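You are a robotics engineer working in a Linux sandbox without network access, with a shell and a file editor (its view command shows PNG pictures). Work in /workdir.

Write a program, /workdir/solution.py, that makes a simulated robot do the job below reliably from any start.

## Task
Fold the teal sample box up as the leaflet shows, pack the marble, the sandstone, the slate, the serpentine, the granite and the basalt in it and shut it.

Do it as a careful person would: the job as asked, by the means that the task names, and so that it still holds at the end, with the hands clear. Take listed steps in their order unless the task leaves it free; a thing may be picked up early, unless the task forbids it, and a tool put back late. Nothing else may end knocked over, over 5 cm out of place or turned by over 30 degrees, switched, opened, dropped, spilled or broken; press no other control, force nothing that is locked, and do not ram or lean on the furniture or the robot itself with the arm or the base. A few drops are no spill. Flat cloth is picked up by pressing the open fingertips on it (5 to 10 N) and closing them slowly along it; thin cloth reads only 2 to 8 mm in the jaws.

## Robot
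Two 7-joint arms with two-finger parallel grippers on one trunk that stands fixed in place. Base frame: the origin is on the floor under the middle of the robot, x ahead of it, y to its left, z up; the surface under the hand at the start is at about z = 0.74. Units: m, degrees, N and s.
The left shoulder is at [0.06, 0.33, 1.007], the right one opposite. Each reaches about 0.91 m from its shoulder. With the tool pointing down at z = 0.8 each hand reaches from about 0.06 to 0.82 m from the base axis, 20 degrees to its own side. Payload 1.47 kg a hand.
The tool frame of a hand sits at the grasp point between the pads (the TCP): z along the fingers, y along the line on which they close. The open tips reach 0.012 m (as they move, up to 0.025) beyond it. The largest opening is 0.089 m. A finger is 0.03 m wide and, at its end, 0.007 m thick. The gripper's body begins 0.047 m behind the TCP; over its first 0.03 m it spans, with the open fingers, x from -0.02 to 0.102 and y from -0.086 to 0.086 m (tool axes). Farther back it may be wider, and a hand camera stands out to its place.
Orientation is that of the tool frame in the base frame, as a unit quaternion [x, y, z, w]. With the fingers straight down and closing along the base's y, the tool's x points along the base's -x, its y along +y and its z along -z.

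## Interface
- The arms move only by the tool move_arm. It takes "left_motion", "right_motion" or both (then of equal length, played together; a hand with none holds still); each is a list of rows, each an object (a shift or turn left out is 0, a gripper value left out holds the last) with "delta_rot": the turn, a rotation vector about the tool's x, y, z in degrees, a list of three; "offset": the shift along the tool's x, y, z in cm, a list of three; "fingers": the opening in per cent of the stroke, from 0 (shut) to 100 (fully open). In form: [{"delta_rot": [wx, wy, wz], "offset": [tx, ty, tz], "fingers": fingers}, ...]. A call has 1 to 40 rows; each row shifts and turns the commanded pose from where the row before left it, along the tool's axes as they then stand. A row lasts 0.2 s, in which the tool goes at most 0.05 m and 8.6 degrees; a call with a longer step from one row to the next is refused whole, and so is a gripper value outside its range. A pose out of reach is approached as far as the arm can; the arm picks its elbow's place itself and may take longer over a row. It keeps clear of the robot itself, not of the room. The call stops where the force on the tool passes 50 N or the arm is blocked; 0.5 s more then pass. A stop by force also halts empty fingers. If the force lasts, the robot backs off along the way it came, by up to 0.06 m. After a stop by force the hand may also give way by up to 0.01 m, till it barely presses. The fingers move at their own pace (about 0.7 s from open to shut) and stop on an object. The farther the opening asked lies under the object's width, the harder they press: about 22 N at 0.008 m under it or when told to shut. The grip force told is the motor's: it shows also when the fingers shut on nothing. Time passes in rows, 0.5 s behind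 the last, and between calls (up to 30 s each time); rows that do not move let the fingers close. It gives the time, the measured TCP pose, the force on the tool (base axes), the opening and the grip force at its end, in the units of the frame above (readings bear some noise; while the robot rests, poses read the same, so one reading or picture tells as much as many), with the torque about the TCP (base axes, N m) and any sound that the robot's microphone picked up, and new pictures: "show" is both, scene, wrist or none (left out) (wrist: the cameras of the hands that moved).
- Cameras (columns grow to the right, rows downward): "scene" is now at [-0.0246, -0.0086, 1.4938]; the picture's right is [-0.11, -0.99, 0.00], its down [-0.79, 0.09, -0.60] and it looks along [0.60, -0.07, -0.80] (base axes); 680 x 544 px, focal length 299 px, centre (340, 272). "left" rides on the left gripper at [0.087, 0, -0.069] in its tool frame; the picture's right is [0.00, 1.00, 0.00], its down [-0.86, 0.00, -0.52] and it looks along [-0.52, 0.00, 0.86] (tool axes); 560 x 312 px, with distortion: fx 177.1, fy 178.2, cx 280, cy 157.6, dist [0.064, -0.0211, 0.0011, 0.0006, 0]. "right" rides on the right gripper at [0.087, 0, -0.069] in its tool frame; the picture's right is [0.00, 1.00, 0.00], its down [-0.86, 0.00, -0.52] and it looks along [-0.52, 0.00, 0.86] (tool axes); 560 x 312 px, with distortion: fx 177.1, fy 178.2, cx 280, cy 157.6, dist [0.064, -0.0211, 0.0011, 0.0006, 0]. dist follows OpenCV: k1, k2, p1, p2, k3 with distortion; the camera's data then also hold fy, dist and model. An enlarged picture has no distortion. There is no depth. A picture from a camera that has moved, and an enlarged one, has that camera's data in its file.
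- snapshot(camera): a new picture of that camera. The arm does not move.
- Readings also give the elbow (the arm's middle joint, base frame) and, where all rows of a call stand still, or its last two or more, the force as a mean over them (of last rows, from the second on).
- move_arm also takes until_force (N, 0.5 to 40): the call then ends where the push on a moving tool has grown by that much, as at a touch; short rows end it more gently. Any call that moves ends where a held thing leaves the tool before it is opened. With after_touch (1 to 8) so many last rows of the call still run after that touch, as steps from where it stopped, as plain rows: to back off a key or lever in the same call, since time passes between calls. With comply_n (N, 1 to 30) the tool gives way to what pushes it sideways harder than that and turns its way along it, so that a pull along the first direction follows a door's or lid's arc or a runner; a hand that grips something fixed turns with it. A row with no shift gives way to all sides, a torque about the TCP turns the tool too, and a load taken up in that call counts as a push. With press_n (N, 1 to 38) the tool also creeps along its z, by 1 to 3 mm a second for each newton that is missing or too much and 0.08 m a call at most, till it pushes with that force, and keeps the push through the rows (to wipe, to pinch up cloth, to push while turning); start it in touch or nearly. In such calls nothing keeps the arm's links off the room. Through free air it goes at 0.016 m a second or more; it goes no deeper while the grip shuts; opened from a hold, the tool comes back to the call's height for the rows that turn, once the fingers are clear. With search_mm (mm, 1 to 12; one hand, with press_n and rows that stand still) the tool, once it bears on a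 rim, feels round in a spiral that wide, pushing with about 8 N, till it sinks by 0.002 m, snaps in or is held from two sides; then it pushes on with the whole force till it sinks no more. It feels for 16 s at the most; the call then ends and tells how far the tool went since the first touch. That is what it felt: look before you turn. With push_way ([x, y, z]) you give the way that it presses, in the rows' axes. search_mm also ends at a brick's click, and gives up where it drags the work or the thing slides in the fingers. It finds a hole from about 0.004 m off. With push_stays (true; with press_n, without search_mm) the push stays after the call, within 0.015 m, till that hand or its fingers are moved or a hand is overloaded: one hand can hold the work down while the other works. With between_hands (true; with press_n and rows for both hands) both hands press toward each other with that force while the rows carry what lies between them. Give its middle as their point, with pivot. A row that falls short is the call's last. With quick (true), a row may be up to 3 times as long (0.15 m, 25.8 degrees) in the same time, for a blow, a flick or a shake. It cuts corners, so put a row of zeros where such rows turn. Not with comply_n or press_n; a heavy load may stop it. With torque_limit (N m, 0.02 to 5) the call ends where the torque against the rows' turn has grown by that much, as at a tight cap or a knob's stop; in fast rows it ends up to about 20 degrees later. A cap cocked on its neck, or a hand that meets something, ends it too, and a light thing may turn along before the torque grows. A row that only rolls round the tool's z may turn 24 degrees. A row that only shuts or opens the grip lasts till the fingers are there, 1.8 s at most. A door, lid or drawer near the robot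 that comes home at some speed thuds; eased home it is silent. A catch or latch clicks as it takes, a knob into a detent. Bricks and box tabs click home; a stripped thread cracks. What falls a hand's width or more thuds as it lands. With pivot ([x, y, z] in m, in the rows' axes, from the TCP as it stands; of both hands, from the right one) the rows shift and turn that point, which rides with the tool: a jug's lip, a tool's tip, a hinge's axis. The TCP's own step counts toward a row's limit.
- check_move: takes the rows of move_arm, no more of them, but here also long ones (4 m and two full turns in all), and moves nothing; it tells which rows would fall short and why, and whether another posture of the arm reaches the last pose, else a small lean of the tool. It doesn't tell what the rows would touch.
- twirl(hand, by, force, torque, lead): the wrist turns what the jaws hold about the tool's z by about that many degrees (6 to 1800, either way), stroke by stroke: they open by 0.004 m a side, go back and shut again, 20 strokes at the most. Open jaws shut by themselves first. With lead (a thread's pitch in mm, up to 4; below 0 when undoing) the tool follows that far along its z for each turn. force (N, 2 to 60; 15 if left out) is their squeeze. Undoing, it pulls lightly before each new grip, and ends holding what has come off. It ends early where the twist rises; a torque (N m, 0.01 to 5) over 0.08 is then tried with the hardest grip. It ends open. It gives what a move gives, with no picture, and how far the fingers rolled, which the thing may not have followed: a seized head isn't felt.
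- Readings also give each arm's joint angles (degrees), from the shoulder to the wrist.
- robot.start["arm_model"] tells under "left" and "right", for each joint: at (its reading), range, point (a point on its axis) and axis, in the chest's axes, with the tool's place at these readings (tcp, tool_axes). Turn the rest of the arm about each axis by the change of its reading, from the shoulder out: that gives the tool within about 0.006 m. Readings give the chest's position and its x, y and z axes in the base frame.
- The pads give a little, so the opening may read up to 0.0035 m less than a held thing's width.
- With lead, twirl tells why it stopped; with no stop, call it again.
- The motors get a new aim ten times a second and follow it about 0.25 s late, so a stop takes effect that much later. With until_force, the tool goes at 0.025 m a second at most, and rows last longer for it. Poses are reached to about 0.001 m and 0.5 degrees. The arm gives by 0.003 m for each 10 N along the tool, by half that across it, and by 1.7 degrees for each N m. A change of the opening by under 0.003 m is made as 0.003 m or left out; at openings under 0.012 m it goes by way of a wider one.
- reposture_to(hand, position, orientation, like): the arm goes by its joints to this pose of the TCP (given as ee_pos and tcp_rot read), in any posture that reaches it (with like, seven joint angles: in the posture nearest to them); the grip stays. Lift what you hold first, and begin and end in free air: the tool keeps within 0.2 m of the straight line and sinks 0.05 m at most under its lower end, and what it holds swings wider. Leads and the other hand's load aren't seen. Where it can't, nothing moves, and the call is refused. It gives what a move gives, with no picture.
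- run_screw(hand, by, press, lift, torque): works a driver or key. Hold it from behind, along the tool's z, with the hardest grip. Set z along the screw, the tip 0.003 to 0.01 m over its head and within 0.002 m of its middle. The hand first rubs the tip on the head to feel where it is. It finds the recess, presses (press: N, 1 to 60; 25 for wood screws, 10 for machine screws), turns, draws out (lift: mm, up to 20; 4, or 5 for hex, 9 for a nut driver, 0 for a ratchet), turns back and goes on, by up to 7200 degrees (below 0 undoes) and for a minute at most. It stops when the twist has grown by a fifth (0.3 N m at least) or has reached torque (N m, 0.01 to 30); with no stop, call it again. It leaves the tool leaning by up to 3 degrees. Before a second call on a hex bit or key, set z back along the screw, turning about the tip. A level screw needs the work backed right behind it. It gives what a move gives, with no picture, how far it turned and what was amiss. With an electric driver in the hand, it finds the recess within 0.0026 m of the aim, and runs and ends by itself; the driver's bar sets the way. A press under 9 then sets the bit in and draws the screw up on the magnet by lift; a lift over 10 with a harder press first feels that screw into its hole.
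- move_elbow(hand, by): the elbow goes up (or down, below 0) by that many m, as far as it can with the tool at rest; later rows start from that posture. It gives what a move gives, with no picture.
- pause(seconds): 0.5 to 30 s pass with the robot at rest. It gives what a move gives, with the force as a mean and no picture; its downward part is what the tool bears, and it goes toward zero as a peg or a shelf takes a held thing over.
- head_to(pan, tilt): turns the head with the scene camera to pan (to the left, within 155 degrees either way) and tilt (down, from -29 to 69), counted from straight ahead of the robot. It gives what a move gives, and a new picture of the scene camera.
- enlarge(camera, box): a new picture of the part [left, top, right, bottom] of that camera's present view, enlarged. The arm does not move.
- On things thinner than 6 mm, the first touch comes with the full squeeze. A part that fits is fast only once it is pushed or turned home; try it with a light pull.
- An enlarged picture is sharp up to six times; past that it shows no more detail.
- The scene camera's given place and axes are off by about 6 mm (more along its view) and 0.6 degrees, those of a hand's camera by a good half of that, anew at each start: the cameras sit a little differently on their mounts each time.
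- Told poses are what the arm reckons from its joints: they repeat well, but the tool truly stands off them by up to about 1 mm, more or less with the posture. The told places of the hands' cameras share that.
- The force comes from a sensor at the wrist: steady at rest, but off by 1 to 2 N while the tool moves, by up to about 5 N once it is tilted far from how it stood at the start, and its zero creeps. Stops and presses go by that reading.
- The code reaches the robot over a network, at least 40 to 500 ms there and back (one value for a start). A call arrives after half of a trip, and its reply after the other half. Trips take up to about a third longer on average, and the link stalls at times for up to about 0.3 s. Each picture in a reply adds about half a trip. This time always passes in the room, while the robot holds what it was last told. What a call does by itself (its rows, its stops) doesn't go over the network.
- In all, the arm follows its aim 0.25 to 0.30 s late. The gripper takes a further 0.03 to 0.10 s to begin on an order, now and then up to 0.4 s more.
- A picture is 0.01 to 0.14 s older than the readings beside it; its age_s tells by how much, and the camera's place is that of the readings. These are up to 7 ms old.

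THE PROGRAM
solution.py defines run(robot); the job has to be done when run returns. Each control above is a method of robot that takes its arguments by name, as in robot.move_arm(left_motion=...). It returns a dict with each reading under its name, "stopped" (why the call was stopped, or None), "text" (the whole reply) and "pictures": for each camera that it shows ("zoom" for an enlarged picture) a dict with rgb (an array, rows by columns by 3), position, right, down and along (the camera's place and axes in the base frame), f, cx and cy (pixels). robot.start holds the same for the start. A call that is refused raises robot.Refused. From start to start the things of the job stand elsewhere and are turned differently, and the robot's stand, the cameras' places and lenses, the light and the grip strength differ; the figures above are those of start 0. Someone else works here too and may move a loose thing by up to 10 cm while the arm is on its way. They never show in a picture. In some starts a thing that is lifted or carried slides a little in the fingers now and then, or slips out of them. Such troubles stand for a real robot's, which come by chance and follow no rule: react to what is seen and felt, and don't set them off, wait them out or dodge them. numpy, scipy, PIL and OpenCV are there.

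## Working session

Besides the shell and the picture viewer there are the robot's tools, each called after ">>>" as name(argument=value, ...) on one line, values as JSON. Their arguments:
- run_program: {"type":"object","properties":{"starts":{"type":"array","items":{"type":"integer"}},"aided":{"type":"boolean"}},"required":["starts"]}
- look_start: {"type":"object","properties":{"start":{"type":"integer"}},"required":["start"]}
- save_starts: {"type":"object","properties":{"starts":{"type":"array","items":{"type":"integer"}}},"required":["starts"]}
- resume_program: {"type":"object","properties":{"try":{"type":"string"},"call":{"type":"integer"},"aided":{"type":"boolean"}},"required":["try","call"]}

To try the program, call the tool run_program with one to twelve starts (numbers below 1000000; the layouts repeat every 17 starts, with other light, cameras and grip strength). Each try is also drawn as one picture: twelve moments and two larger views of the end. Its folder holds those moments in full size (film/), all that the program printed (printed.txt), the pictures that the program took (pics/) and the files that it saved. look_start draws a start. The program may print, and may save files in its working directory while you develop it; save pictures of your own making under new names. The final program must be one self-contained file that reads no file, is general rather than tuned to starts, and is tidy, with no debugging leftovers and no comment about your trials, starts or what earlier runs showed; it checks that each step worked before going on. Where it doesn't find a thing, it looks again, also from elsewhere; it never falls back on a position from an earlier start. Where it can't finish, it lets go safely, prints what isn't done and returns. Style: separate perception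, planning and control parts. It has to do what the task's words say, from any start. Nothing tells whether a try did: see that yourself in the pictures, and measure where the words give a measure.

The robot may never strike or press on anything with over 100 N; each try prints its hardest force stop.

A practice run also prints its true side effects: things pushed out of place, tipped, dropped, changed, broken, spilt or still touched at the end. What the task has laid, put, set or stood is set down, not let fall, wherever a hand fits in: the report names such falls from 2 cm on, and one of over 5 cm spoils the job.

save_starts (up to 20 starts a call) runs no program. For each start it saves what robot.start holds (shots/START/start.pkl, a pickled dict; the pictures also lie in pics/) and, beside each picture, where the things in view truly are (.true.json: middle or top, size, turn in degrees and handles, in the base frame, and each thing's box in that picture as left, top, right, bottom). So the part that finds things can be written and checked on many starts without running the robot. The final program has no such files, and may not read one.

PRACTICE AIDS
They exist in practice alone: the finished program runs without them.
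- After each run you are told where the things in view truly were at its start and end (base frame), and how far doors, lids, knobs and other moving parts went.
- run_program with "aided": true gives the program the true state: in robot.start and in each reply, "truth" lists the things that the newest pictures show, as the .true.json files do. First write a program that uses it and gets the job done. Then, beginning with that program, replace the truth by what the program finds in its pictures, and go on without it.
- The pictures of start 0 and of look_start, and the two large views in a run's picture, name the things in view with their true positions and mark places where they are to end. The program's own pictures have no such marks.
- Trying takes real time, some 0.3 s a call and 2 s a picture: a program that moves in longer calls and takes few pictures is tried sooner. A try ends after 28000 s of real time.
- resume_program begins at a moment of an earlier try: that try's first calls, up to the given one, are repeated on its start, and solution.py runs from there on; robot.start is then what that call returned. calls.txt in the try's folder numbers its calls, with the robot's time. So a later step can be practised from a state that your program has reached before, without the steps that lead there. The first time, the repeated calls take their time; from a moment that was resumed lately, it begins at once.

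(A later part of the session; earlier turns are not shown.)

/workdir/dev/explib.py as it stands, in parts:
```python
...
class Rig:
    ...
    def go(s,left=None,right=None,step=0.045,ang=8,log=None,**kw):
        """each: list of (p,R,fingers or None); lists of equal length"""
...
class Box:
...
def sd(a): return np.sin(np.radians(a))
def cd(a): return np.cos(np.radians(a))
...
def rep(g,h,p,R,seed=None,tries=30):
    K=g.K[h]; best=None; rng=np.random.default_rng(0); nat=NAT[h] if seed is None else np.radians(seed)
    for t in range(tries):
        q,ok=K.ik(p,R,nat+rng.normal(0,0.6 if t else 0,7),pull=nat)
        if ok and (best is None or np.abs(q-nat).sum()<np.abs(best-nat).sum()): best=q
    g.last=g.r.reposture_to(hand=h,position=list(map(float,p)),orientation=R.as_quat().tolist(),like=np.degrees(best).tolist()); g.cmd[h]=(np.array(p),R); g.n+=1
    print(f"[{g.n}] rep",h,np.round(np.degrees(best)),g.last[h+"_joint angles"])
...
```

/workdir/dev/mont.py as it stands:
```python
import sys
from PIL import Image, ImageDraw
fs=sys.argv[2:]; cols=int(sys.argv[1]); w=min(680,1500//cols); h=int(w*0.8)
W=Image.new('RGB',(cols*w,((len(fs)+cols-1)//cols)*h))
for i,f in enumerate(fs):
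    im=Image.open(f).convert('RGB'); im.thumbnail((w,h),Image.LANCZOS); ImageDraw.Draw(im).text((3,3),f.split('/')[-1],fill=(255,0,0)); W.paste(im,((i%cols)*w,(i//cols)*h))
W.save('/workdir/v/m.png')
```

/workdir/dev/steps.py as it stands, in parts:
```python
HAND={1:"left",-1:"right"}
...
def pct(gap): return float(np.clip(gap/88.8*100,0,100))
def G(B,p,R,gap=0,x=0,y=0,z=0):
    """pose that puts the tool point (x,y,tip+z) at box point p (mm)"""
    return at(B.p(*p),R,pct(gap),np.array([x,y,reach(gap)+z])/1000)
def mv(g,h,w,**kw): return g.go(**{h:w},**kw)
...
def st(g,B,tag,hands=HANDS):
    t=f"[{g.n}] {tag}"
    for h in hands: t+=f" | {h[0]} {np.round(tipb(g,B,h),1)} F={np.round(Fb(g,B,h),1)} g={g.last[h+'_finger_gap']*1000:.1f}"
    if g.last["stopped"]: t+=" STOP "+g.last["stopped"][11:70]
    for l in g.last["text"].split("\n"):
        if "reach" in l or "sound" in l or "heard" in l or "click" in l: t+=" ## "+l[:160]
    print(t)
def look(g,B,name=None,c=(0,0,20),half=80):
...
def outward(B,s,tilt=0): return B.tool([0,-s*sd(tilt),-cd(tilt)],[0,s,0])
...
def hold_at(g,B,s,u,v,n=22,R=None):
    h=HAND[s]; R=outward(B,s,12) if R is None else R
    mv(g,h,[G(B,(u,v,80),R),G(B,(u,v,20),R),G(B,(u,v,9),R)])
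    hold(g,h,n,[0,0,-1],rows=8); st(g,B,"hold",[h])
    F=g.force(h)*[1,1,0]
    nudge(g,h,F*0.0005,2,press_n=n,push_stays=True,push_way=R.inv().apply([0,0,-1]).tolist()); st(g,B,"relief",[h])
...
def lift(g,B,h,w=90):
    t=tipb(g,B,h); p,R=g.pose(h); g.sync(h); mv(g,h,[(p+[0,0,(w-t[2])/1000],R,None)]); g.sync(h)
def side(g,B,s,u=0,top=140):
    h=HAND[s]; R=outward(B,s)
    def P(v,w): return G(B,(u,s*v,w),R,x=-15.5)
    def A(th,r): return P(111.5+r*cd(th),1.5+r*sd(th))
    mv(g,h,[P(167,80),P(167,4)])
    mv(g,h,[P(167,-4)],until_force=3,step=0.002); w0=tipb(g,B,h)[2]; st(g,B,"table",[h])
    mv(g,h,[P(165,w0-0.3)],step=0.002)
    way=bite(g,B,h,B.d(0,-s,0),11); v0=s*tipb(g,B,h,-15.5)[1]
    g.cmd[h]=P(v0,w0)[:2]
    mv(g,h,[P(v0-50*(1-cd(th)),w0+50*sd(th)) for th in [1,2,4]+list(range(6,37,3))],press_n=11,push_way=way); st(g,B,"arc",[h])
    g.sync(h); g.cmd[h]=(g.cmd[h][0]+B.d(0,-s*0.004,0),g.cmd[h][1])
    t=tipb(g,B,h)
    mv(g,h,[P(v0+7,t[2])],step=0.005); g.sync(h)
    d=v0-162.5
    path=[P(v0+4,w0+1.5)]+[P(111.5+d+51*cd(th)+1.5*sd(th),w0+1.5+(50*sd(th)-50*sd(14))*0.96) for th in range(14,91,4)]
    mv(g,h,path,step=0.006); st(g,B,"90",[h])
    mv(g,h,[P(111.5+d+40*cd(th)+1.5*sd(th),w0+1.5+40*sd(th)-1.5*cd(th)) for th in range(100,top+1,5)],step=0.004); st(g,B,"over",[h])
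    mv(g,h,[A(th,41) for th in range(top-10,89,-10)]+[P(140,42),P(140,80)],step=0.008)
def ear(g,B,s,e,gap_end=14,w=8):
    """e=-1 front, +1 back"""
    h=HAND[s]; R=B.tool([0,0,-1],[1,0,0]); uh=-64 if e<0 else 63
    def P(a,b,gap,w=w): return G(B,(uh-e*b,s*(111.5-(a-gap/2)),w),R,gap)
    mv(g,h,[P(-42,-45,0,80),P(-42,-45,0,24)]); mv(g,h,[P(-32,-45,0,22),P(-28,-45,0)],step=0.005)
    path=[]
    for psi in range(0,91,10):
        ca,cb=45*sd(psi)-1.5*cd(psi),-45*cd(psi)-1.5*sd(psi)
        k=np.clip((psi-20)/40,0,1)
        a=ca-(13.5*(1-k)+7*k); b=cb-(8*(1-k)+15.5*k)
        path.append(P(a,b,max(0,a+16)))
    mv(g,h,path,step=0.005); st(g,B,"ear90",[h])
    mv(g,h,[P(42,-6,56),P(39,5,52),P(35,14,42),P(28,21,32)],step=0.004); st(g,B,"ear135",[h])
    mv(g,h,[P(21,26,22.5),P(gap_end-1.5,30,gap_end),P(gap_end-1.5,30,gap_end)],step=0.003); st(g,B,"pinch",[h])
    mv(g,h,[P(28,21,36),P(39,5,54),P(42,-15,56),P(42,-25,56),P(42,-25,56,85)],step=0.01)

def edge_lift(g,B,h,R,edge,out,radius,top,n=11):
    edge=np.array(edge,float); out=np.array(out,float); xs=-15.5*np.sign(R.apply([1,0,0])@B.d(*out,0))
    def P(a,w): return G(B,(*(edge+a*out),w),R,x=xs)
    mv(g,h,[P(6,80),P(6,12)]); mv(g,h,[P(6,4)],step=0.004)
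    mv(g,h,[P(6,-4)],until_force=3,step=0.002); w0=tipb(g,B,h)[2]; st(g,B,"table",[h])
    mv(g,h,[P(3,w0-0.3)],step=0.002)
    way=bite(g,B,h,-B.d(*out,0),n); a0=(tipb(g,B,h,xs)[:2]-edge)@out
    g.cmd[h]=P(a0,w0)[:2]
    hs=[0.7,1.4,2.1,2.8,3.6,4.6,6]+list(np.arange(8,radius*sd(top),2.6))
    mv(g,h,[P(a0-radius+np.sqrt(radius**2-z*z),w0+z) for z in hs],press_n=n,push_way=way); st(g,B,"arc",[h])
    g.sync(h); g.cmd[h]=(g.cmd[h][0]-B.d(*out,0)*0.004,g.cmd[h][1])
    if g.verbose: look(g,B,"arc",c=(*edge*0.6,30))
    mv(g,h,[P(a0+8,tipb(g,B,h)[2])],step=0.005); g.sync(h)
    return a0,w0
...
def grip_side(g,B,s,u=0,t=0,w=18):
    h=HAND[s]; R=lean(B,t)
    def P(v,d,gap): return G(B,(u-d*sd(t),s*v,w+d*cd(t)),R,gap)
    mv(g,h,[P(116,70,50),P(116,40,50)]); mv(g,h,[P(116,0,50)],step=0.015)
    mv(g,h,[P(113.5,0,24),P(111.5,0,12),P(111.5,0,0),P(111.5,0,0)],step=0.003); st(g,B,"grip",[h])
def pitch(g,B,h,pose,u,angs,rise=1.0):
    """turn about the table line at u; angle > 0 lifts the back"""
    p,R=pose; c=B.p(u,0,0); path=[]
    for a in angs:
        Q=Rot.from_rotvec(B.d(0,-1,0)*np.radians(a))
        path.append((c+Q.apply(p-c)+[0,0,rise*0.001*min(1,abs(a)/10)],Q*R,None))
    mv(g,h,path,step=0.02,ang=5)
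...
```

>>> resume_program(try="020_start0", call=62, aided=true)

```text
start 0: the program ran to its end; ended at 193 s after 28 calls; force stops 0; side effects: samplebox inner is still touched; samplebox left side is still touched; picture: runs/021_start0/film.png
truly, at the start (base frame, m): teal sample box middle [0.529, -0.088, 0.741], turned -84.0 degrees; marble middle [0.521, 0.16, 0.75], turned -40.0 degrees; teal sample box inside top [0.531, -0.088, 0.743], turned -84.0 degrees; sandstone middle [0.584, -0.371, 0.75], turned -15.0 degrees; slate middle [0.697, -0.277, 0.75], turned 101.0 degrees; serpentine middle [0.545, 0.295, 0.75], turned 49.0 degrees; granite middle [0.441, 0.14, 0.75], turned 69.0 degrees; basalt middle [0.435, -0.288, 0.75], turned -105.0 degrees; teal sample box left front ear middle [0.422, 0.038, 0.741], turned to -0.0 degrees (shut 90.0, open 0.0); teal sample box left side middle [0.514, 0.048, 0.741], turned to 0.0 degrees (shut 90.0, open 0.0); teal sample box right side middle [0.545, -0.224, 0.741], turned to 0.0 degrees (shut 90.0, open 0.0); teal sample box right back ear middle [0.636, -0.214, 0.741], turned to 0.0 degrees (shut 90.0, open 0.0); teal sample box right front ear middle [0.453, -0.234, 0.741], turned to -0.0 degrees (shut 90.0, open 0.0); teal sample box left back ear middle [0.605, 0.059, 0.741], turned to 0.0 degrees (shut 90.0, open 0.0); teal sample box front wall middle [0.438, -0.098, 0.741], turned to -0.0 degrees (shut 90.0, open 0.0); teal sample box wall top middle [0.409, -0.102, 0.741], turned to -0.0 degrees (shut 90.0, open 0.0)
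truly, at the end (base frame, m): teal sample box middle [0.545, -0.094, 0.742], turned -83.0 degrees; marble middle [0.521, 0.16, 0.75], turned -40.0 degrees; teal sample box inside top [0.547, -0.094, 0.743], turned -83.0 degrees; sandstone middle [0.584, -0.371, 0.75], turned -15.0 degrees; slate middle [0.697, -0.277, 0.75], turned 101.0 degrees; serpentine middle [0.545, 0.295, 0.75], turned 49.0 degrees; granite middle [0.441, 0.14, 0.75], turned 69.0 degrees; basalt middle [0.435, -0.288, 0.75], turned -105.0 degrees; teal sample box left side middle [0.532, 0.017, 0.767], turned to 90.1 degrees (shut 90.0, open 0.0); teal sample box inner wall middle [0.471, -0.103, 0.819], turned to 2.4 degrees (shut 90.0, open 0.0); teal sample box left front ear middle [0.475, -0.02, 0.767], turned to 93.8 degrees (shut 90.0, open 0.0); teal sample box wall top middle [0.461, -0.104, 0.792], turned to 40.6 degrees (shut 90.0, open 0.0); teal sample box left back ear middle [0.623, 0.028, 0.767], turned to -1.0 degrees (shut 90.0, open 0.0); teal sample box front wall middle [0.47, -0.103, 0.765], turned to 67.6 degrees (shut 90.0, open 0.0); teal sample box right front ear middle [0.493, -0.192, 0.774], turned to 87.5 degrees (shut 90.0, open 0.0); teal sample box right side middle [0.56, -0.212, 0.766], turned to 73.2 degrees (shut 90.0, open 0.0)
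truly, parts that move: teal sample box left front ear turns from 90 (shut) to 0 (open) degrees: -0 at the start, -0 to 117 on the way, 93.8 at the end; teal sample box left side turns from 90 (shut) to 0 (open) degrees: 0 at the start, 0 to 90.2 on the way, 90.1 at the end; teal sample box right side turns from 90 (shut) to 0 (open) degrees: 0 at the start, 0 to 77.9 on the way, 73.2 at the end; teal sample box right back ear turns from 90 (shut) to 0 (open) degrees: 0 at the start, 0 to 0 on the way, 0 at the end; teal sample box right front ear turns from 90 (shut) to 0 (open) degrees: -0 at the start, -0 to 107.9 on the way, 87.5 at the end; teal sample box left back ear turns from 90 (shut) to 0 (open) degrees: 0 at the start, -1 to 0 on the way, -1 at the end; teal sample box front wall turns from 90 (shut) to 0 (open) degrees: -0 at the start, -0 to 91.4 on the way, 67.6 at the end; teal sample box wall top turns from 90 (shut) to 0 (open) degrees: -0 at the start, -0 to 65.7 on the way, 40.6 at the end
] g=0.0
   T: Lside=90.2 inner wall=3.6 wall top=4.3 Lfear=92.5 Lbear=-1.0 fwall=45.4 Rfear=86.1 bwall=0.0 box=[0.547, -0.093, 0.741] -83.0 tilt 0
[8] up | l [ -1.4 112.1  14. ] F=[1.4 0.3 4.1] g=3.2 | r [-87.7 -21.3  87.3] F=[-2.4  0.6  0.6] g=0.0
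   T: Lside=90.1 inner wall=5.7 wall top=6.5 Lfear=92.5 fwall=80.0 Lbear=-1.0 Rfear=86.1 bwall=0.0 box=[0.547, -0.093, 0.741] -83.0 tilt 0
[10] roll30 | l [ -0.7 112.6  14.2] F=[2.8 0.1 3.2] g=3.2 | r [-60.7 -20.4  85.7] F=[-3.6 -1.1  0.9] g=19.2
   T: Lside=90.0 inner wall=10.2 wall top=12.2 Lfear=102.9 fwall=91.0 Lbear=-1.0 Rfear=93.8 Rside=72.6 box=[0.549, -0.092, 0.741] -82.0 tilt 0
[12] roll60 | l [ -1.3 111.8  14.2] F=[2.5 0.3 3.9] g=3.2 | r [-51.9 -20.3  75.4] F=[-2.8 -0.7  4.4] g=31.2
   T: Lside=90.0 inner wall=13.4 wall top=21.1 Lfear=110.3 fwall=91.3 Lbear=-1.0 Rfear=96.7 Rside=72.6 box=[0.55, -0.092, 0.741] -82.0 tilt 0
[14] roll90 | l [ -2.4 112.   14.2] F=[ 2.5 -0.   3.8] g=3.2 | r [-46.7 -20.2  58. ] F=[-1.4 -0.6  5. ] g=45.6
   T: Lside=90.0 inner wall=12.1 wall top=38.1 fwall=91.2 Lfear=109.7 Rfear=102.0 Lbear=-1.0 Rside=73.4 box=[0.55, -0.092, 0.741] -82.0 tilt 0
[16] roll120 | l [ -2.2 112.2  14.2] F=[ 4.9 -1.   1.9] g=3.2 | r [-47.9 -19.1  49. ] F=[-8.8 -2.7 20.7] g=47.5
   T: Lside=89.9 inner wall=12.0 wall top=49.0 fwall=91.3 Lfear=113.0 Rfear=106.5 Lbear=-1.0 Rside=75.2 box=[0.55, -0.092, 0.741] -82.0 tilt 0
[18] roll140 | l [ -1.9 112.4  14.1] F=[ 3.9 -0.   2.8] g=3.2 | r [-50.4 -19.   36.4] F=[-6.4 -1.8 18.7] g=43.7
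   T: Lside=90.0 wall top=51.9 inner wall=11.6 fwall=91.3 Lfear=112.4 Rfear=107.3 Lbear=-1.0 Rside=76.0 box=[0.55, -0.092, 0.741] -82.0 tilt 0
[20] pinch24 | l [ -1.9 112.4  14.1] F=[ 3.9 -0.1  2.8] g=3.2 | r [-50.7 -18.9  31.3] F=[-3.  -0.6 16.2] g=46.0
[21] pinch16 | l [ -1.9 112.4  14.1] F=[3.4 0.3 3.3] g=3.2 | r [-52.5 -19.1  31.1] F=[-0.2 -0.9 14. ] g=45.6
[22] pinch12 | l [ -2.  112.4  14.1] F=[3.6 0.1 2.7] g=3.2 | r [-55.  -19.1  30.8] F=[ 0.1 -0.9 14.2] g=45.6
[23] pinch8 | l [ -2.  112.4  14.1] F=[3.3 0.3 3.2] g=3.2 | r [-57.  -19.1  30.7] F=[-0.4 -1.  14.7] g=45.6
   T: Lside=90.1 wall top=65.5 inner wall=11.6 fwall=82.4 Lfear=93.9 Rfear=100.1 Lbear=-1.0 Rside=77.7 box=[0.55, -0.092, 0.741] -82.0 tilt 0
   (left the tool) 0
[27] out | l [ -4.5 110.9  14.1] F=[0.2 0.5 0.7] g=2.9 | r [-62.8 -19.5  90. ] F=[-1.2 -0.8 -0.1] g=26.0
   T: Lside=90.1 inner wall=2.4 Lfear=93.8 wall top=40.6 Lbear=-1.0 fwall=67.6 Rfear=87.5 Rside=73.2 box=[0.545, -0.094, 0.741] -83.0 tilt 0
```

```bash
cd /workdir; R=runs/021_start0; python3 dev/mont.py 3 $R/f90.png $R/r60.png $R/r90.png $R/r120.png $R/rp.png $R/rq.png; head -4 $R/printed.txt | cut -c1-200; sed -n '63,90p' $R/calls.txt | tr '\n' ';'
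```

```text
[2] regrip | l [ -2.3 111.8  14.1] F=[-1.7  0.4  3.1] g=2.9
   T: Lside=90.1 Lfear=92.5 Lbear=-1.0 fwall=24.6 bwall=0.0 wall top=1.2 inner wall=1.0 Llid wing=0.0 box=[0.544, -0.094, 0.741] -83.0 tilt 0
[6] 50 | l [  1.7 112.8  14. ] F=[0.5 0.8 4.7] g=3.2 | r [-146.5  -19.9   64.7] F=[-2.8 -0.9  0.7] g=0.0
   T: Lside=90.2 inner wall=3.6 wall top=4.3 Lfear=92.5 Lbear=-1.0 fwall=45.4 Rfear=86.1 bwall=0.0 box=[0.547, -0.093, 0.741] -83.0 tilt 0
63 153.9 s move_arm;64 156.6 s move_arm;65 156.9 s snapshot;66 157.4 s enlarge;67 160.4 s move_arm;68 163.2 s move_arm;69 163.5 s enlarge;70 166.6 s move_arm;71 166.9 s enlarge;72 170.0 s move_arm;73 170.3 s enlarge;74 173.0 s move_arm;75 173.3 s enlarge;76 176.3 s move_arm;77 176.6 s enlarge;78 179.0 s move_arm;79 179.3 s enlarge;80 181.4 s move_arm;81 181.8 s enlarge;82 183.6 s move_arm;83 185.1 s move_arm;84 186.3 s move_arm;85 187.7 s move_arm;86 188.1 s enlarge;87 189.7 s move_arm;88 191.4 s move_arm;89 192.6 s move_arm;90 193.0 s enlarge;
```

View /workdir/v/m.png

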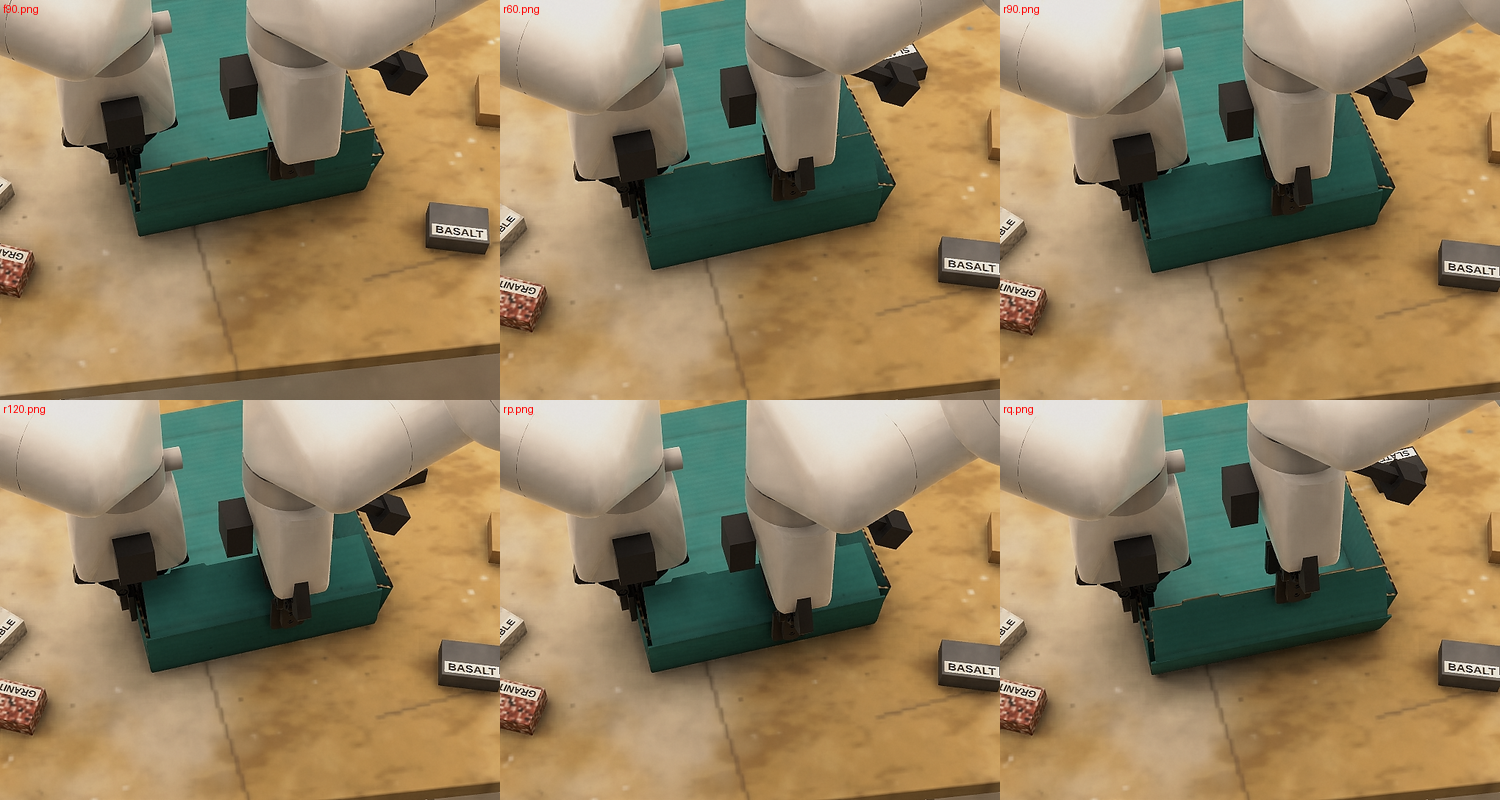

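```bash
cd /workdir
cat > dev/e10.py <<'E'
def main(g):
    B=Box([0.545,-0.094],6.8)
    mv(g,"right",[G(B,(-120,-20,140),outward(B,-1))]); look(g,B)
    mv(g,"left",[(None,None,pct(50))]*4); lift(g,B,"left"); look(g,B)
    g.r.pause(seconds=20); look(g,B)
E
cat dev/explib.py dev/kin.py dev/steps.py dev/e10.py > solution.py
```

```text
(no output)
```

>>> resume_program(try="021_start0", call=90, aided=true)

```text
start 0: the program ran to its end; ended at 221 s after 8 calls; force stops 0; side effects: none; picture: runs/022_start0/film.png
truly, at the start (base frame, m): teal sample box middle [0.529, -0.088, 0.741], turned -84.0 degrees; marble middle [0.521, 0.16, 0.75], turned -40.0 degrees; teal sample box inside top [0.531, -0.088, 0.743], turned -84.0 degrees; sandstone middle [0.584, -0.371, 0.75], turned -15.0 degrees; slate middle [0.697, -0.277, 0.75], turned 101.0 degrees; serpentine middle [0.545, 0.295, 0.75], turned 49.0 degrees; granite middle [0.441, 0.14, 0.75], turned 69.0 degrees; basalt middle [0.435, -0.288, 0.75], turned -105.0 degrees; teal sample box left front ear middle [0.422, 0.038, 0.741], turned to -0.0 degrees (shut 90.0, open 0.0); teal sample box left side middle [0.514, 0.048, 0.741], turned to 0.0 degrees (shut 90.0, open 0.0); teal sample box right side middle [0.545, -0.224, 0.741], turned to 0.0 degrees (shut 90.0, open 0.0); teal sample box right back ear middle [0.636, -0.214, 0.741], turned to 0.0 degrees (shut 90.0, open 0.0); teal sample box right front ear middle [0.453, -0.234, 0.741], turned to -0.0 degrees (shut 90.0, open 0.0); teal sample box left back ear middle [0.605, 0.059, 0.741], turned to 0.0 degrees (shut 90.0, open 0.0); teal sample box front wall middle [0.438, -0.098, 0.741], turned to -0.0 degrees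 (shut 90.0, open 0.0); teal sample box wall top middle [0.409, -0.102, 0.741], turned to -0.0 degrees (shut 90.0, open 0.0)
truly, at the end (base frame, m): teal sample box middle [0.545, -0.094, 0.742], turned -83.0 degrees; marble middle [0.521, 0.16, 0.75], turned -40.0 degrees; teal sample box inside top [0.547, -0.094, 0.743], turned -83.0 degrees; sandstone middle [0.584, -0.371, 0.75], turned -15.0 degrees; slate middle [0.697, -0.277, 0.75], turned 101.0 degrees; serpentine middle [0.545, 0.295, 0.75], turned 49.0 degrees; granite middle [0.441, 0.14, 0.75], turned 69.0 degrees; basalt middle [0.435, -0.288, 0.75], turned -105.0 degrees; teal sample box left side middle [0.531, 0.024, 0.766], turned to 72.5 degrees (shut 90.0, open 0.0); teal sample box inner wall middle [0.447, -0.106, 0.814], turned to 1.5 degrees (shut 90.0, open 0.0); teal sample box left front ear middle [0.473, -0.011, 0.775], turned to 93.8 degrees (shut 90.0, open 0.0); teal sample box wall top middle [0.447, -0.106, 0.785], turned to 35.8 degrees (shut 90.0, open 0.0); teal sample box left back ear middle [0.622, 0.036, 0.766], turned to -1.0 degrees (shut 90.0, open 0.0); teal sample box front wall middle [0.463, -0.104, 0.762], turned to 51.9 degrees (shut 90.0, open 0.0); teal sample box right front ear middle [0.492, -0.192, 0.774], turned to 87.5 degrees (shut 90.0, open 0.0); teal sample box back wall middle [0.637, -0.083, 0.742], turned to -0.0 degrees (shut 90.0, open 0.0)
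truly, parts that move: teal sample box left front ear turns from 90 (shut) to 0 (open) degrees: -0 at the start, -0 to 117 on the way, 93.8 at the end; teal sample box left side turns from 90 (shut) to 0 (open) degrees: 0 at the start, 0 to 90.2 on the way, 72.5 at the end; teal sample box right side turns from 90 (shut) to 0 (open) degrees: 0 at the start, 0 to 77.9 on the way, 73.2 at the end; teal sample box right back ear turns from 90 (shut) to 0 (open) degrees: 0 at the start, 0 to 0 on the way, 0 at the end; teal sample box right front ear turns from 90 (shut) to 0 (open) degrees: -0 at the start, -0 to 107.9 on the way, 87.5 at the end; teal sample box left back ear turns from 90 (shut) to 0 (open) degrees: 0 at the start, -1 to 0 on the way, -1 at the end; teal sample box front wall turns from 90 (shut) to 0 (open) degrees: -0 at the start, -0 to 91.4 on the way, 51.9 at the end; teal sample box wall top turns from 90 (shut) to 0 (open) degrees: -0 at the start, -0 to 65.7 on the way, 35.8 at the end
   T: Lside=90.1 Lfear=93.8 Lbear=-1.0 inner wall=1.5 wall top=35.8 fwall=51.9 bwall=-0.0 Rfear=87.5 box=[0.545, -0.094, 0.742] -83.0 tilt 0
   T: Lside=72.5 inner wall=1.5 Lfear=93.8 wall top=35.8 Lbear=-1.0 fwall=51.9 Rfear=87.5 bwall=-0.0 box=[0.545, -0.094, 0.742] -83.0 tilt 0
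   T: Lside=72.5 inner wall=1.5 Lfear=93.8 wall top=35.8 Lbear=-1.0 fwall=51.9 Rfear=87.5 bwall=-0.0 box=[0.545, -0.094, 0.742] -83.0 tilt 0
```

```bash
cd /workdir; python3 - <<'E'
s=open('dev/steps.py').read()
i=s.index("def side("); j=s.index("def ear(")
s=s[:i]+'''def side(g,B,s,u=0,top=140,waits=(0,)):
    h=HAND[s]; R=outward(B,s)
    def P(v,w): return G(B,(u,s*v,w),R,x=-15.5)
    a0,w0=edge_lift(g,B,h,R,(u,s*161.5),(0,s),50,36); d=a0-1; print("a0,w0",a0,w0)
    def A(th,r=40): return P(111.5+d+r*cd(th)+1.5*sd(th),w0+1.5+r*sd(th)-1.5*cd(th))
    path=[P(166.5+d,w0+1.5)]+[P(111.5+d+51*cd(th)+1.5*sd(th),w0+1.5+(50*sd(th)-50*sd(14))*0.96) for th in range(14,91,4)]
    mv(g,h,path,step=0.006); st(g,B,"90",[h])
    for wait in waits:
        mv(g,h,[A(th) for th in range(100,top+1,5)],step=0.004); st(g,B,"over")
        if wait: g.r.pause(seconds=wait)
        if len(waits)>1: look(g,B)
        mv(g,h,[A(th,41) for th in range(top-10,89,-10)]+[P(140,42)],step=0.008)
        if len(waits)>1: look(g,B)
    mv(g,h,[P(140,80)])
'''+s[j:]
s=s.replace('''    if g.verbose: look(g,B,"arc",c=(*edge*0.6,30))\n''','')
open('dev/steps.py','w').write(s)
E
cat > dev/e10.py <<'E'
def main(g):
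    B=Box([0.529,-0.088],6.4)
    g.go(left=[(None,None,0)],right=[(None,None,0)])
    rep(g,"right",*G(B,(0,-175,150),outward(B,-1))[:2])
    rep(g,"left",*G(B,(0,60,150),outward(B,1,12))[:2])
    hold_at(g,B,1,0,45); side(g,B,-1,top=150,waits=(0,2,8,25))
E
cat dev/explib.py dev/kin.py dev/steps.py dev/e10.py > solution.py
```

```text
(no output)
```

>>> run_program(starts=[0], aided=true)

```text
start 0: the program ran to its end; ended at 113 s after 34 calls; force stops 0; side effects: samplebox is still touched; picture: runs/023_start0/film.png
truly, at the start (base frame, m): teal sample box middle [0.529, -0.088, 0.741], turned -84.0 degrees; marble middle [0.521, 0.16, 0.75], turned -40.0 degrees; teal sample box inside top [0.531, -0.088, 0.743], turned -84.0 degrees; sandstone middle [0.584, -0.371, 0.75], turned -15.0 degrees; slate middle [0.697, -0.277, 0.75], turned 101.0 degrees; serpentine middle [0.545, 0.295, 0.75], turned 49.0 degrees; granite middle [0.441, 0.14, 0.75], turned 69.0 degrees; basalt middle [0.435, -0.288, 0.75], turned -105.0 degrees; teal sample box left front ear middle [0.422, 0.038, 0.741], turned to -0.0 degrees (shut 90.0, open 0.0); teal sample box left side middle [0.514, 0.048, 0.741], turned to 0.0 degrees (shut 90.0, open 0.0); teal sample box right side middle [0.545, -0.224, 0.741], turned to 0.0 degrees (shut 90.0, open 0.0); teal sample box right back ear middle [0.636, -0.214, 0.741], turned to 0.0 degrees (shut 90.0, open 0.0); teal sample box right front ear middle [0.453, -0.234, 0.741], turned to -0.0 degrees (shut 90.0, open 0.0); teal sample box left back ear middle [0.605, 0.059, 0.741], turned to 0.0 degrees (shut 90.0, open 0.0); teal sample box front wall middle [0.438, -0.098, 0.741], turned to -0.0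 degrees (shut 90.0, open 0.0); teal sample box wall top middle [0.409, -0.102, 0.741], turned to -0.0 degrees (shut 90.0, open 0.0)
truly, at the end (base frame, m): teal sample box middle [0.532, -0.088, 0.741], turned -84.0 degrees; marble middle [0.521, 0.16, 0.75], turned -40.0 degrees; teal sample box inside top [0.533, -0.088, 0.743], turned -84.0 degrees; sandstone middle [0.584, -0.371, 0.75], turned -15.0 degrees; slate middle [0.697, -0.277, 0.75], turned 101.0 degrees; serpentine middle [0.545, 0.295, 0.75], turned 49.0 degrees; granite middle [0.441, 0.14, 0.75], turned 69.0 degrees; basalt middle [0.435, -0.288, 0.75], turned -105.0 degrees; teal sample box right side middle [0.544, -0.201, 0.767], turned to 86.0 degrees (shut 90.0, open 0.0); teal sample box left side middle [0.516, 0.048, 0.742], turned to 0.1 degrees (shut 90.0, open 0.0); teal sample box back wall middle [0.623, -0.078, 0.741], turned to 0.1 degrees (shut 90.0, open 0.0); teal sample box front wall middle [0.44, -0.098, 0.742], turned to 0.0 degrees (shut 90.0, open 0.0); teal sample box right front ear middle [0.453, -0.216, 0.767], turned to -9.8 degrees (shut 90.0, open 0.0); teal sample box right back ear middle [0.636, -0.195, 0.767], turned to -9.8 degrees (shut 90.0, open 0.0); teal sample box left back ear middle [0.607, 0.058, 0.742], turned to 0.1 degrees (shut 90.0, open 0.0); teal sample box left front ear middle [0.424, 0.038, 0.742], turned to 0.0 degrees (shut 90.0, open 0.0)
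truly, parts that move: teal sample box left front ear turns from 90 (shut) to 0 (open) degrees: -0 at the start, -0 to -0 on the way, 0 at the end; teal sample box left side turns from 90 (shut) to 0 (open) degrees: 0 at the start, 0 to 0.1 on the way, 0.1 at the end; teal sample box right side turns from 90 (shut) to 0 (open) degrees: 0 at the start, 0 to 144.1 on the way, 86 at the end; teal sample box right back ear turns from 90 (shut) to 0 (open) degrees: 0 at the start, -22.3 to 0.1 on the way, -9.8 at the end; teal sample box right front ear turns from 90 (shut) to 0 (open) degrees: -0 at the start, -22.3 to -0 on the way, -9.8 at the end; teal sample box left back ear turns from 90 (shut) to 0 (open) degrees: 0 at the start, 0 to 0.1 on the way, 0.1 at the end; teal sample box front wall turns from 90 (shut) to 0 (open) degrees: -0 at the start, -0 to -0 on the way, 0 at the end; teal sample box wall top turns from 90 (shut) to 0 (open) degrees: -0 at the start, -0 to -0 on the way, -0 at the end
[2] rep right [ 16.   8.  -8. 117.   1.  56.  91.] [13.0, 7.5, -5.3, 116.8, 0.9, 55.7, 90.8]
[3] rep left [ 40.  19.  -6. 104.  14.  50. 122.] [40.4, 18.7, -6.4, 104.2, 14.4, 50.2, 122.1]
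[5] hold | l [ 2.3 43.3  4.1] F=[-5.1  5.5 22. ] g=0.0
[6] relief | l [ 2.2 43.3  4.2] F=[-2.1  1.3 21. ] g=0.0
[9] table | r [  -0.4 -183.2   -0.2] F=[ 0.1 -0.4  0. ] g=0.0 STOP row 4 (right hand): the force on the tool changed by as muc
[11] press | r [   0.2 -178.3    0. ] F=[  0.2 -11.1   2.2] g=0.0
[12] arc | r [   0.1 -169.5   28.2] F=[-1.1 -9.6  1.6] g=0.0
a0,w0 1.3433531274667416 -0.15863986500208593
[14] 90 | r [  -0.  -128.9   38.7] F=[ 0.2 -2.6  1.1] g=0.0
[15] over | l [ 2.7 44.1  4.3] F=[-1.8  2.3 20.6] g=0.0 | r [ -0.8 -96.4  26.6] F=[-5.6 -6.9  9.4] g=0.0
   T: Rside=142.6 Rfear=-16.2 Lside=0.1 Rbear=-16.2 bwall=0.1 fwall=0.0 Lbear=0.1 Lfear=0.0 box=[0.531, -0.088, 0.741] -84.0 tilt 0
   T: Rside=74.7 Lside=0.1 Rfear=-4.9 Rbear=-4.8 bwall=0.1 fwall=0.0 Lbear=0.1 Lfear=0.0 box=[0.531, -0.088, 0.741] -84.0 tilt 0
[19] over | l [ 0.8 44.3  4.3] F=[-2.1  2.5 21.3] g=0.0 | r [ -0.2 -95.1  26.8] F=[-2.7 -4.8  8. ] g=0.0
   T: Rside=144.0 Lside=0.1 Rfear=-21.3 Rbear=-21.3 bwall=0.1 fwall=0.0 Lbear=0.1 Lfear=0.0 box=[0.531, -0.088, 0.741] -84.0 tilt 0
   T: Rside=83.4 Lside=0.1 Rfear=-7.6 Rbear=-7.6 bwall=0.1 fwall=0.0 Lbear=0.1 Lfear=0.0 box=[0.531, -0.088, 0.741] -84.0 tilt 0
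[23] over | l [ 0.9 44.3  4.3] F=[-2.1  2.2 21.1] g=0.0 | r [  0.1 -95.1  26.6] F=[-2.4 -5.   7.9] g=0.0
   T: Rside=143.8 Lside=0.1 Rfear=-21.5 Rbear=-21.5 bwall=0.1 fwall=0.0 Lbear=0.1 Lfear=0.0 box=[0.531, -0.088, 0.741] -84.0 tilt 0
   T: Rside=85.6 Lside=0.1 Rfear=-9.1 Rbear=-9.1 bwall=0.1 fwall=0.0 Lbear=0.1 Lfear=0.0 box=[0.531, -0.088, 0.741] -84.0 tilt 0
[27] over | l [ 0.9 44.3  4.3] F=[-1.2  2.2 21.9] g=0.0 | r [ -0.3 -95.3  26.3] F=[-3.9 -4.5  8.1] g=0.0
   T: Rside=144.1 Rfear=-22.3 Lside=0.1 Rbear=-22.3 bwall=0.1 fwall=0.0 Lbear=0.1 Lfear=0.0 box=[0.532, -0.088, 0.741] -84.0 tilt 0
   T: Rside=86.0 Lside=0.1 Rfear=-9.8 Rbear=-9.8 bwall=0.1 fwall=0.0 Lbear=0.1 Lfear=0.0 box=[0.532, -0.088, 0.741] -84.0 tilt 0
```

```bash
cd /workdir
python3 - <<'E'
s=open('dev/steps.py').read()
s=s.replace('''st(g,B,"pinch",[h])
    mv(g,h,[P(28,21,36)''','''st(g,B,"pinch",[h])
    g.r.pause(seconds=wait); look(g,B)
    mv(g,h,[P(28,21,36)''').replace("def ear(g,B,s,e,gap_end=14,w=8):","def ear(g,B,s,e,gap_end=14,w=8,wait=2.5):")
open('dev/steps.py','w').write(s)
E
cat > dev/e9.py <<'E'
def main(g):
    B=Box([0.529,-0.088],6.4)
    g.go(left=[(None,None,0)],right=[(None,None,0)])
    rep(g,"right",*G(B,(0,-175,150),outward(B,-1))[:2])
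    rep(g,"left",*G(B,(0,60,150),outward(B,1,12))[:2])
    hold_at(g,B,1,0,45); side(g,B,-1,top=155,waits=(5,)); look(g,B,"s1")
    lift(g,B,"left"); mv(g,"left",[G(B,(0,180,90),outward(B,1))])
    hold_at(g,B,-1,0,-45); side(g,B,1,top=155,waits=(5,)); look(g,B,"s2")
    ear(g,B,1,-1,gap_end=18); look(g,B,"e1")
    lift(g,B,"right"); mv(g,"right",[G(B,(-60,-170,90),outward(B,-1))])
    grip_side(g,B,1,u=0,t=-10); look(g,B); ear(g,B,-1,-1,gap_end=18); look(g,B,"e2")
E
cat dev/explib.py dev/kin.py dev/steps.py dev/e9.py > solution.py
```

```text
(no output)
```

>>> run_program(starts=[0], aided=true)

```text
start 0: the program ran to its end; ended at 161 s after 62 calls; force stops 0; side effects: samplebox left side is still touched; picture: runs/024_start0/film.png
truly, at the start (base frame, m): teal sample box middle [0.529, -0.088, 0.741], turned -84.0 degrees; marble middle [0.521, 0.16, 0.75], turned -40.0 degrees; teal sample box inside top [0.531, -0.088, 0.743], turned -84.0 degrees; sandstone middle [0.584, -0.371, 0.75], turned -15.0 degrees; slate middle [0.697, -0.277, 0.75], turned 101.0 degrees; serpentine middle [0.545, 0.295, 0.75], turned 49.0 degrees; granite middle [0.441, 0.14, 0.75], turned 69.0 degrees; basalt middle [0.435, -0.288, 0.75], turned -105.0 degrees; teal sample box left front ear middle [0.422, 0.038, 0.741], turned to -0.0 degrees (shut 90.0, open 0.0); teal sample box left side middle [0.514, 0.048, 0.741], turned to 0.0 degrees (shut 90.0, open 0.0); teal sample box right side middle [0.545, -0.224, 0.741], turned to 0.0 degrees (shut 90.0, open 0.0); teal sample box right back ear middle [0.636, -0.214, 0.741], turned to 0.0 degrees (shut 90.0, open 0.0); teal sample box right front ear middle [0.453, -0.234, 0.741],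 turned to -0.0 degrees (shut 90.0, open 0.0); teal sample box left back ear middle [0.605, 0.059, 0.741], turned to 0.0 degrees (shut 90.0, open 0.0); teal sample box front wall middle [0.438, -0.098, 0.741], turned to -0.0 degrees (shut 90.0, open 0.0); teal sample box wall top middle [0.409, -0.102, 0.741], turned to -0.0 degrees (shut 90.0, open 0.0)
truly, at the end (base frame, m): teal sample box middle [0.534, -0.091, 0.742], turned -84.0 degrees; marble middle [0.521, 0.16, 0.75], turned -40.0 degrees; teal sample box inside top [0.536, -0.091, 0.743], turned -84.0 degrees; sandstone middle [0.584, -0.371, 0.75], turned -15.0 degrees; slate middle [0.697, -0.277, 0.75], turned 101.0 degrees; serpentine middle [0.545, 0.295, 0.75], turned 49.0 degrees; granite middle [0.441, 0.14, 0.75], turned 69.0 degrees; basalt middle [0.435, -0.288, 0.75], turned -105.0 degrees; teal sample box left side middle [0.522, 0.02, 0.767], turned to 89.8 degrees (shut 90.0, open 0.0); teal sample box left front ear middle [0.464, -0.016, 0.767], turned to 94.3 degrees (shut 90.0, open 0.0); teal sample box right front ear middle [0.482, -0.182, 0.77], turned to 92.9 degrees (shut 90.0, open 0.0); teal sample box left back ear middle [0.612, 0.036, 0.767], turned to -12.5 degrees (shut 90.0, open 0.0); teal sample box right side middle [0.547, -0.204, 0.767], turned to 84.7 degrees (shut 90.0, open 0.0); teal sample box front wall middle [0.443, -0.102, 0.742], turned to 0.0 degrees (shut 90.0, open 0.0); teal sample box wall top middle [0.414, -0.105, 0.742], turned to -0.0 degrees (shut 90.0, open 0.0); teal sample box back wall middle [0.626, -0.081, 0.741], turned to 0.0 degrees (shut 90.0, open 0.0)
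truly, parts that move: teal sample box left front ear turns from 90 (shut) to 0 (open) degrees: -0 at the start, -27.9 to 160.8 on the way, 94.3 at the end; teal sample box left side turns from 90 (shut) to 0 (open) degrees: 0 at the start, 0 to 146.9 on the way, 89.8 at the end; teal sample box right side turns from 90 (shut) to 0 (open) degrees: 0 at the start, 0 to 146.7 on the way, 84.7 at the end; teal sample box right back ear turns from 90 (shut) to 0 (open) degrees: 0 at the start, -27.9 to 0.1 on the way, -12.4 at the end; teal sample box right front ear turns from 90 (shut) to 0 (open) degrees: -0 at the start, -27.9 to 160.7 on the way, 92.9 at the end; teal sample box left back ear turns from 90 (shut) to 0 (open) degrees: 0 at the start, -27.9 to 0.1 on the way, -12.5 at the end; teal sample box front wall turns from 90 (shut) to 0 (open) degrees: -0 at the start, -0 to -0 on the way, 0 at the end; teal sample box wall top turns from 90 (shut) to 0 (open) degrees: -0 at the start, -0 to -0 on the way, -0 at the end
] g=0.0
[6] relief | l [ 1.5 43.6  4.2] F=[-2.7  1.9 22.9] g=0.0
[9] table | r [  -1.  -183.2   -0.1] F=[ 0.2 -0.3  0. ] g=0.0 STOP row 4 (right hand): the force on the tool changed by as muc
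[11] press | r [   0.3 -178.3    0. ] F=[ -1.9 -10.8   5.3] g=0.0
[12] arc | r [  -0.1 -170.5   27.2] F=[-0.1 -9.8  1.2] g=0.0
a0,w0 1.264836941766191 -0.05839033824039941
[14] 90 | r [   0.5 -129.9   39.2] F=[ 0.8 -2.7  0.7] g=0.0
[15] over | l [ 1.9 44.3  4.2] F=[-2.4  2.5 22.6] g=0.0 | r [ -0.6 -95.   26.1] F=[-6.6 -7.4 11.5] g=0.0
   T: Rside=85.5 Lside=0.1 fwall=0.0 bwall=0.1 Rfear=-12.4 Rbear=-12.5 Lbear=0.1 Lfear=0.0 box=[0.531, -0.088, 0.741] -84.0 tilt 0
[22] hold | r [  1.2 -44.6   5.5] F=[-9.3 -2.  22. ] g=0.0
[23] relief | r [  1.3 -44.4   5.5] F=[-2.9 -0.3 21.1] g=0.0
[26] table | l [ -1.1 183.2  -1.2] F=[-0.3  0.2 -0.1] g=0.0 STOP row 4 (left hand): the force on the tool changed by as much
[28] press | l [  1.2 177.8  -1.1] F=[-3.4 11.2  6.4] g=0.0
[29] arc | l [  1.4 169.6  26. ] F=[-0.   9.5  1.5] g=0.0
a0,w0 0.8227616753544282 -1.157791081968118
[31] 90 | l [  0.7 129.   37.1] F=[-0.2  2.9  0.9] g=0.0
[32] over | l [-0.1 94.7 24.1] F=[-6.  11.4 11.8] g=0.0 | r [  2.  -46.1   5.4] F=[-1.5 -2.  21.7] g=0.0
   T: Rside=85.4 Lside=85.6 fwall=0.0 bwall=0.1 Rfear=-12.4 Rbear=-12.5 Lfear=-12.5 Lbear=-12.5 box=[0.533, -0.09, 0.741] -84.0 tilt 0
[38] ear90 | l [-80.8 100.5   7.5] F=[-1.1 -0.1  0.6] g=54.0
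[39] ear135 | l [-42.9  99.5   7.6] F=[-1.1  0.2  0.7] g=31.6
   (left the tool) 2
[41] pinch | l [-35.7 105.4   6.2] F=[-3.   3.1  0.2] g=17.5
   T: Lfear=160.4 Lside=90.5 Rside=85.4 fwall=0.0 bwall=0.1 Rfear=-12.4 Rbear=-12.5 Lbear=-12.5 box=[0.534, -0.09, 0.741] -84.0 tilt 0
   T: Rside=85.4 Lfear=94.5 fwall=0.0 bwall=0.1 Rfear=-12.4 Rbear=-12.5 Lside=85.5 wall top=-0.0 box=[0.534, -0.09, 0.741] -84.0 tilt 0
[49] grip | l [  0.4 110.9  18.2] F=[-0.8  0.5  2.6] g=2.9
   T: Lside=89.8 Lfear=94.4 Lbear=-12.5 Rfear=-12.4 Rside=85.2 bwall=0.0 fwall=0.0 wall top=-0.0 box=[0.534, -0.091, 0.741] -84.0 tilt 0
[53] ear90 | r [ -80.8 -100.5    7.7] F=[-0.9 -0.7 -0.1] g=54.0
[54] ear135 | r [-42.4 -99.9   8.1] F=[-0.9  0.3  0. ] g=31.9
[55] pinch | r [ -33.9 -104.     7.8] F=[-2.6 -1.7  0.2] g=17.3
   T: Rfear=160.7 Lside=90.0 Rside=89.7 Lfear=94.4 Lbear=-12.5 fwall=0.0 Rbear=-12.4 wall top=-0.0 box=[0.537, -0.09, 0.741] -83.0 tilt 0
   T: Lside=89.8 Lfear=94.3 Rfear=92.9 Lbear=-12.5 Rside=84.7 fwall=0.0 wall top=-0.0 bwall=0.0 box=[0.534, -0.091, 0.742] -84.0 tilt 0
```

```bash
cd /workdir; cat dev/pr.sh; dev/pr.sh
```

```text
#!/bin/bash
d=$(ls -d /workdir/runs/* | tail -1); [ -n "$2" ] && d=$(ls -d /workdir/runs/$2* | tail -1)
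n=$(wc -c < $d/printed.txt); m=$((n-2400)); [ "$1" = all ] && m=$n
[ $m -gt 0 ] && head -c $m $d/printed.txt | sed -e 's/STOP row.*asked.*/STOP/; s/STOP row.*by as muc.*/STOP/; s/  */ /g; s/\[ /[/g' | cut -c1-220
[2] rep right [16. 8. -8. 117. 1. 56. 91.] [13.4, 7.5, -5.6, 116.8, 0.7, 55.5, 90.9]
[3] rep left [40. 19. -6. 104. 14. 50. 122.] [40.9, 18.7, -7.1, 104.2, 14.8, 50.4, 122.1]
[5] hold | l [1.5 43.7 4.2] F=[-6.2 5.7 21.6] g=0.0
[6] relief | l [1.5 43.6 4.2] F=[-2.7 1.9 22.9] g=0.0
[9] table | r [-1. -183.2 -0.1
```

```bash
cd /workdir; R=runs/021_start0; python3 - <<'E'
from PIL import Image
R='runs/021_start0/'
ims=[Image.open(R+n+'.png').crop((330,130,560,400)).resize((460,540),Image.LANCZOS) for n in ('r30','r60','r120','rp')]
W=Image.new('RGB',(460*4,540))
for i,m in enumerate(ims): W.paste(m,(460*i,0))
W.save('v/m.png')
E
ls $R/film
```

```text
00_129s.png
01_136s.png
02_136s.png
03_144s.png
04_154s.png
05_157s.png
06_157s.png
07_167s.png
08_176s.png
09_186s.png
10_186s.png
11_193s.png
```

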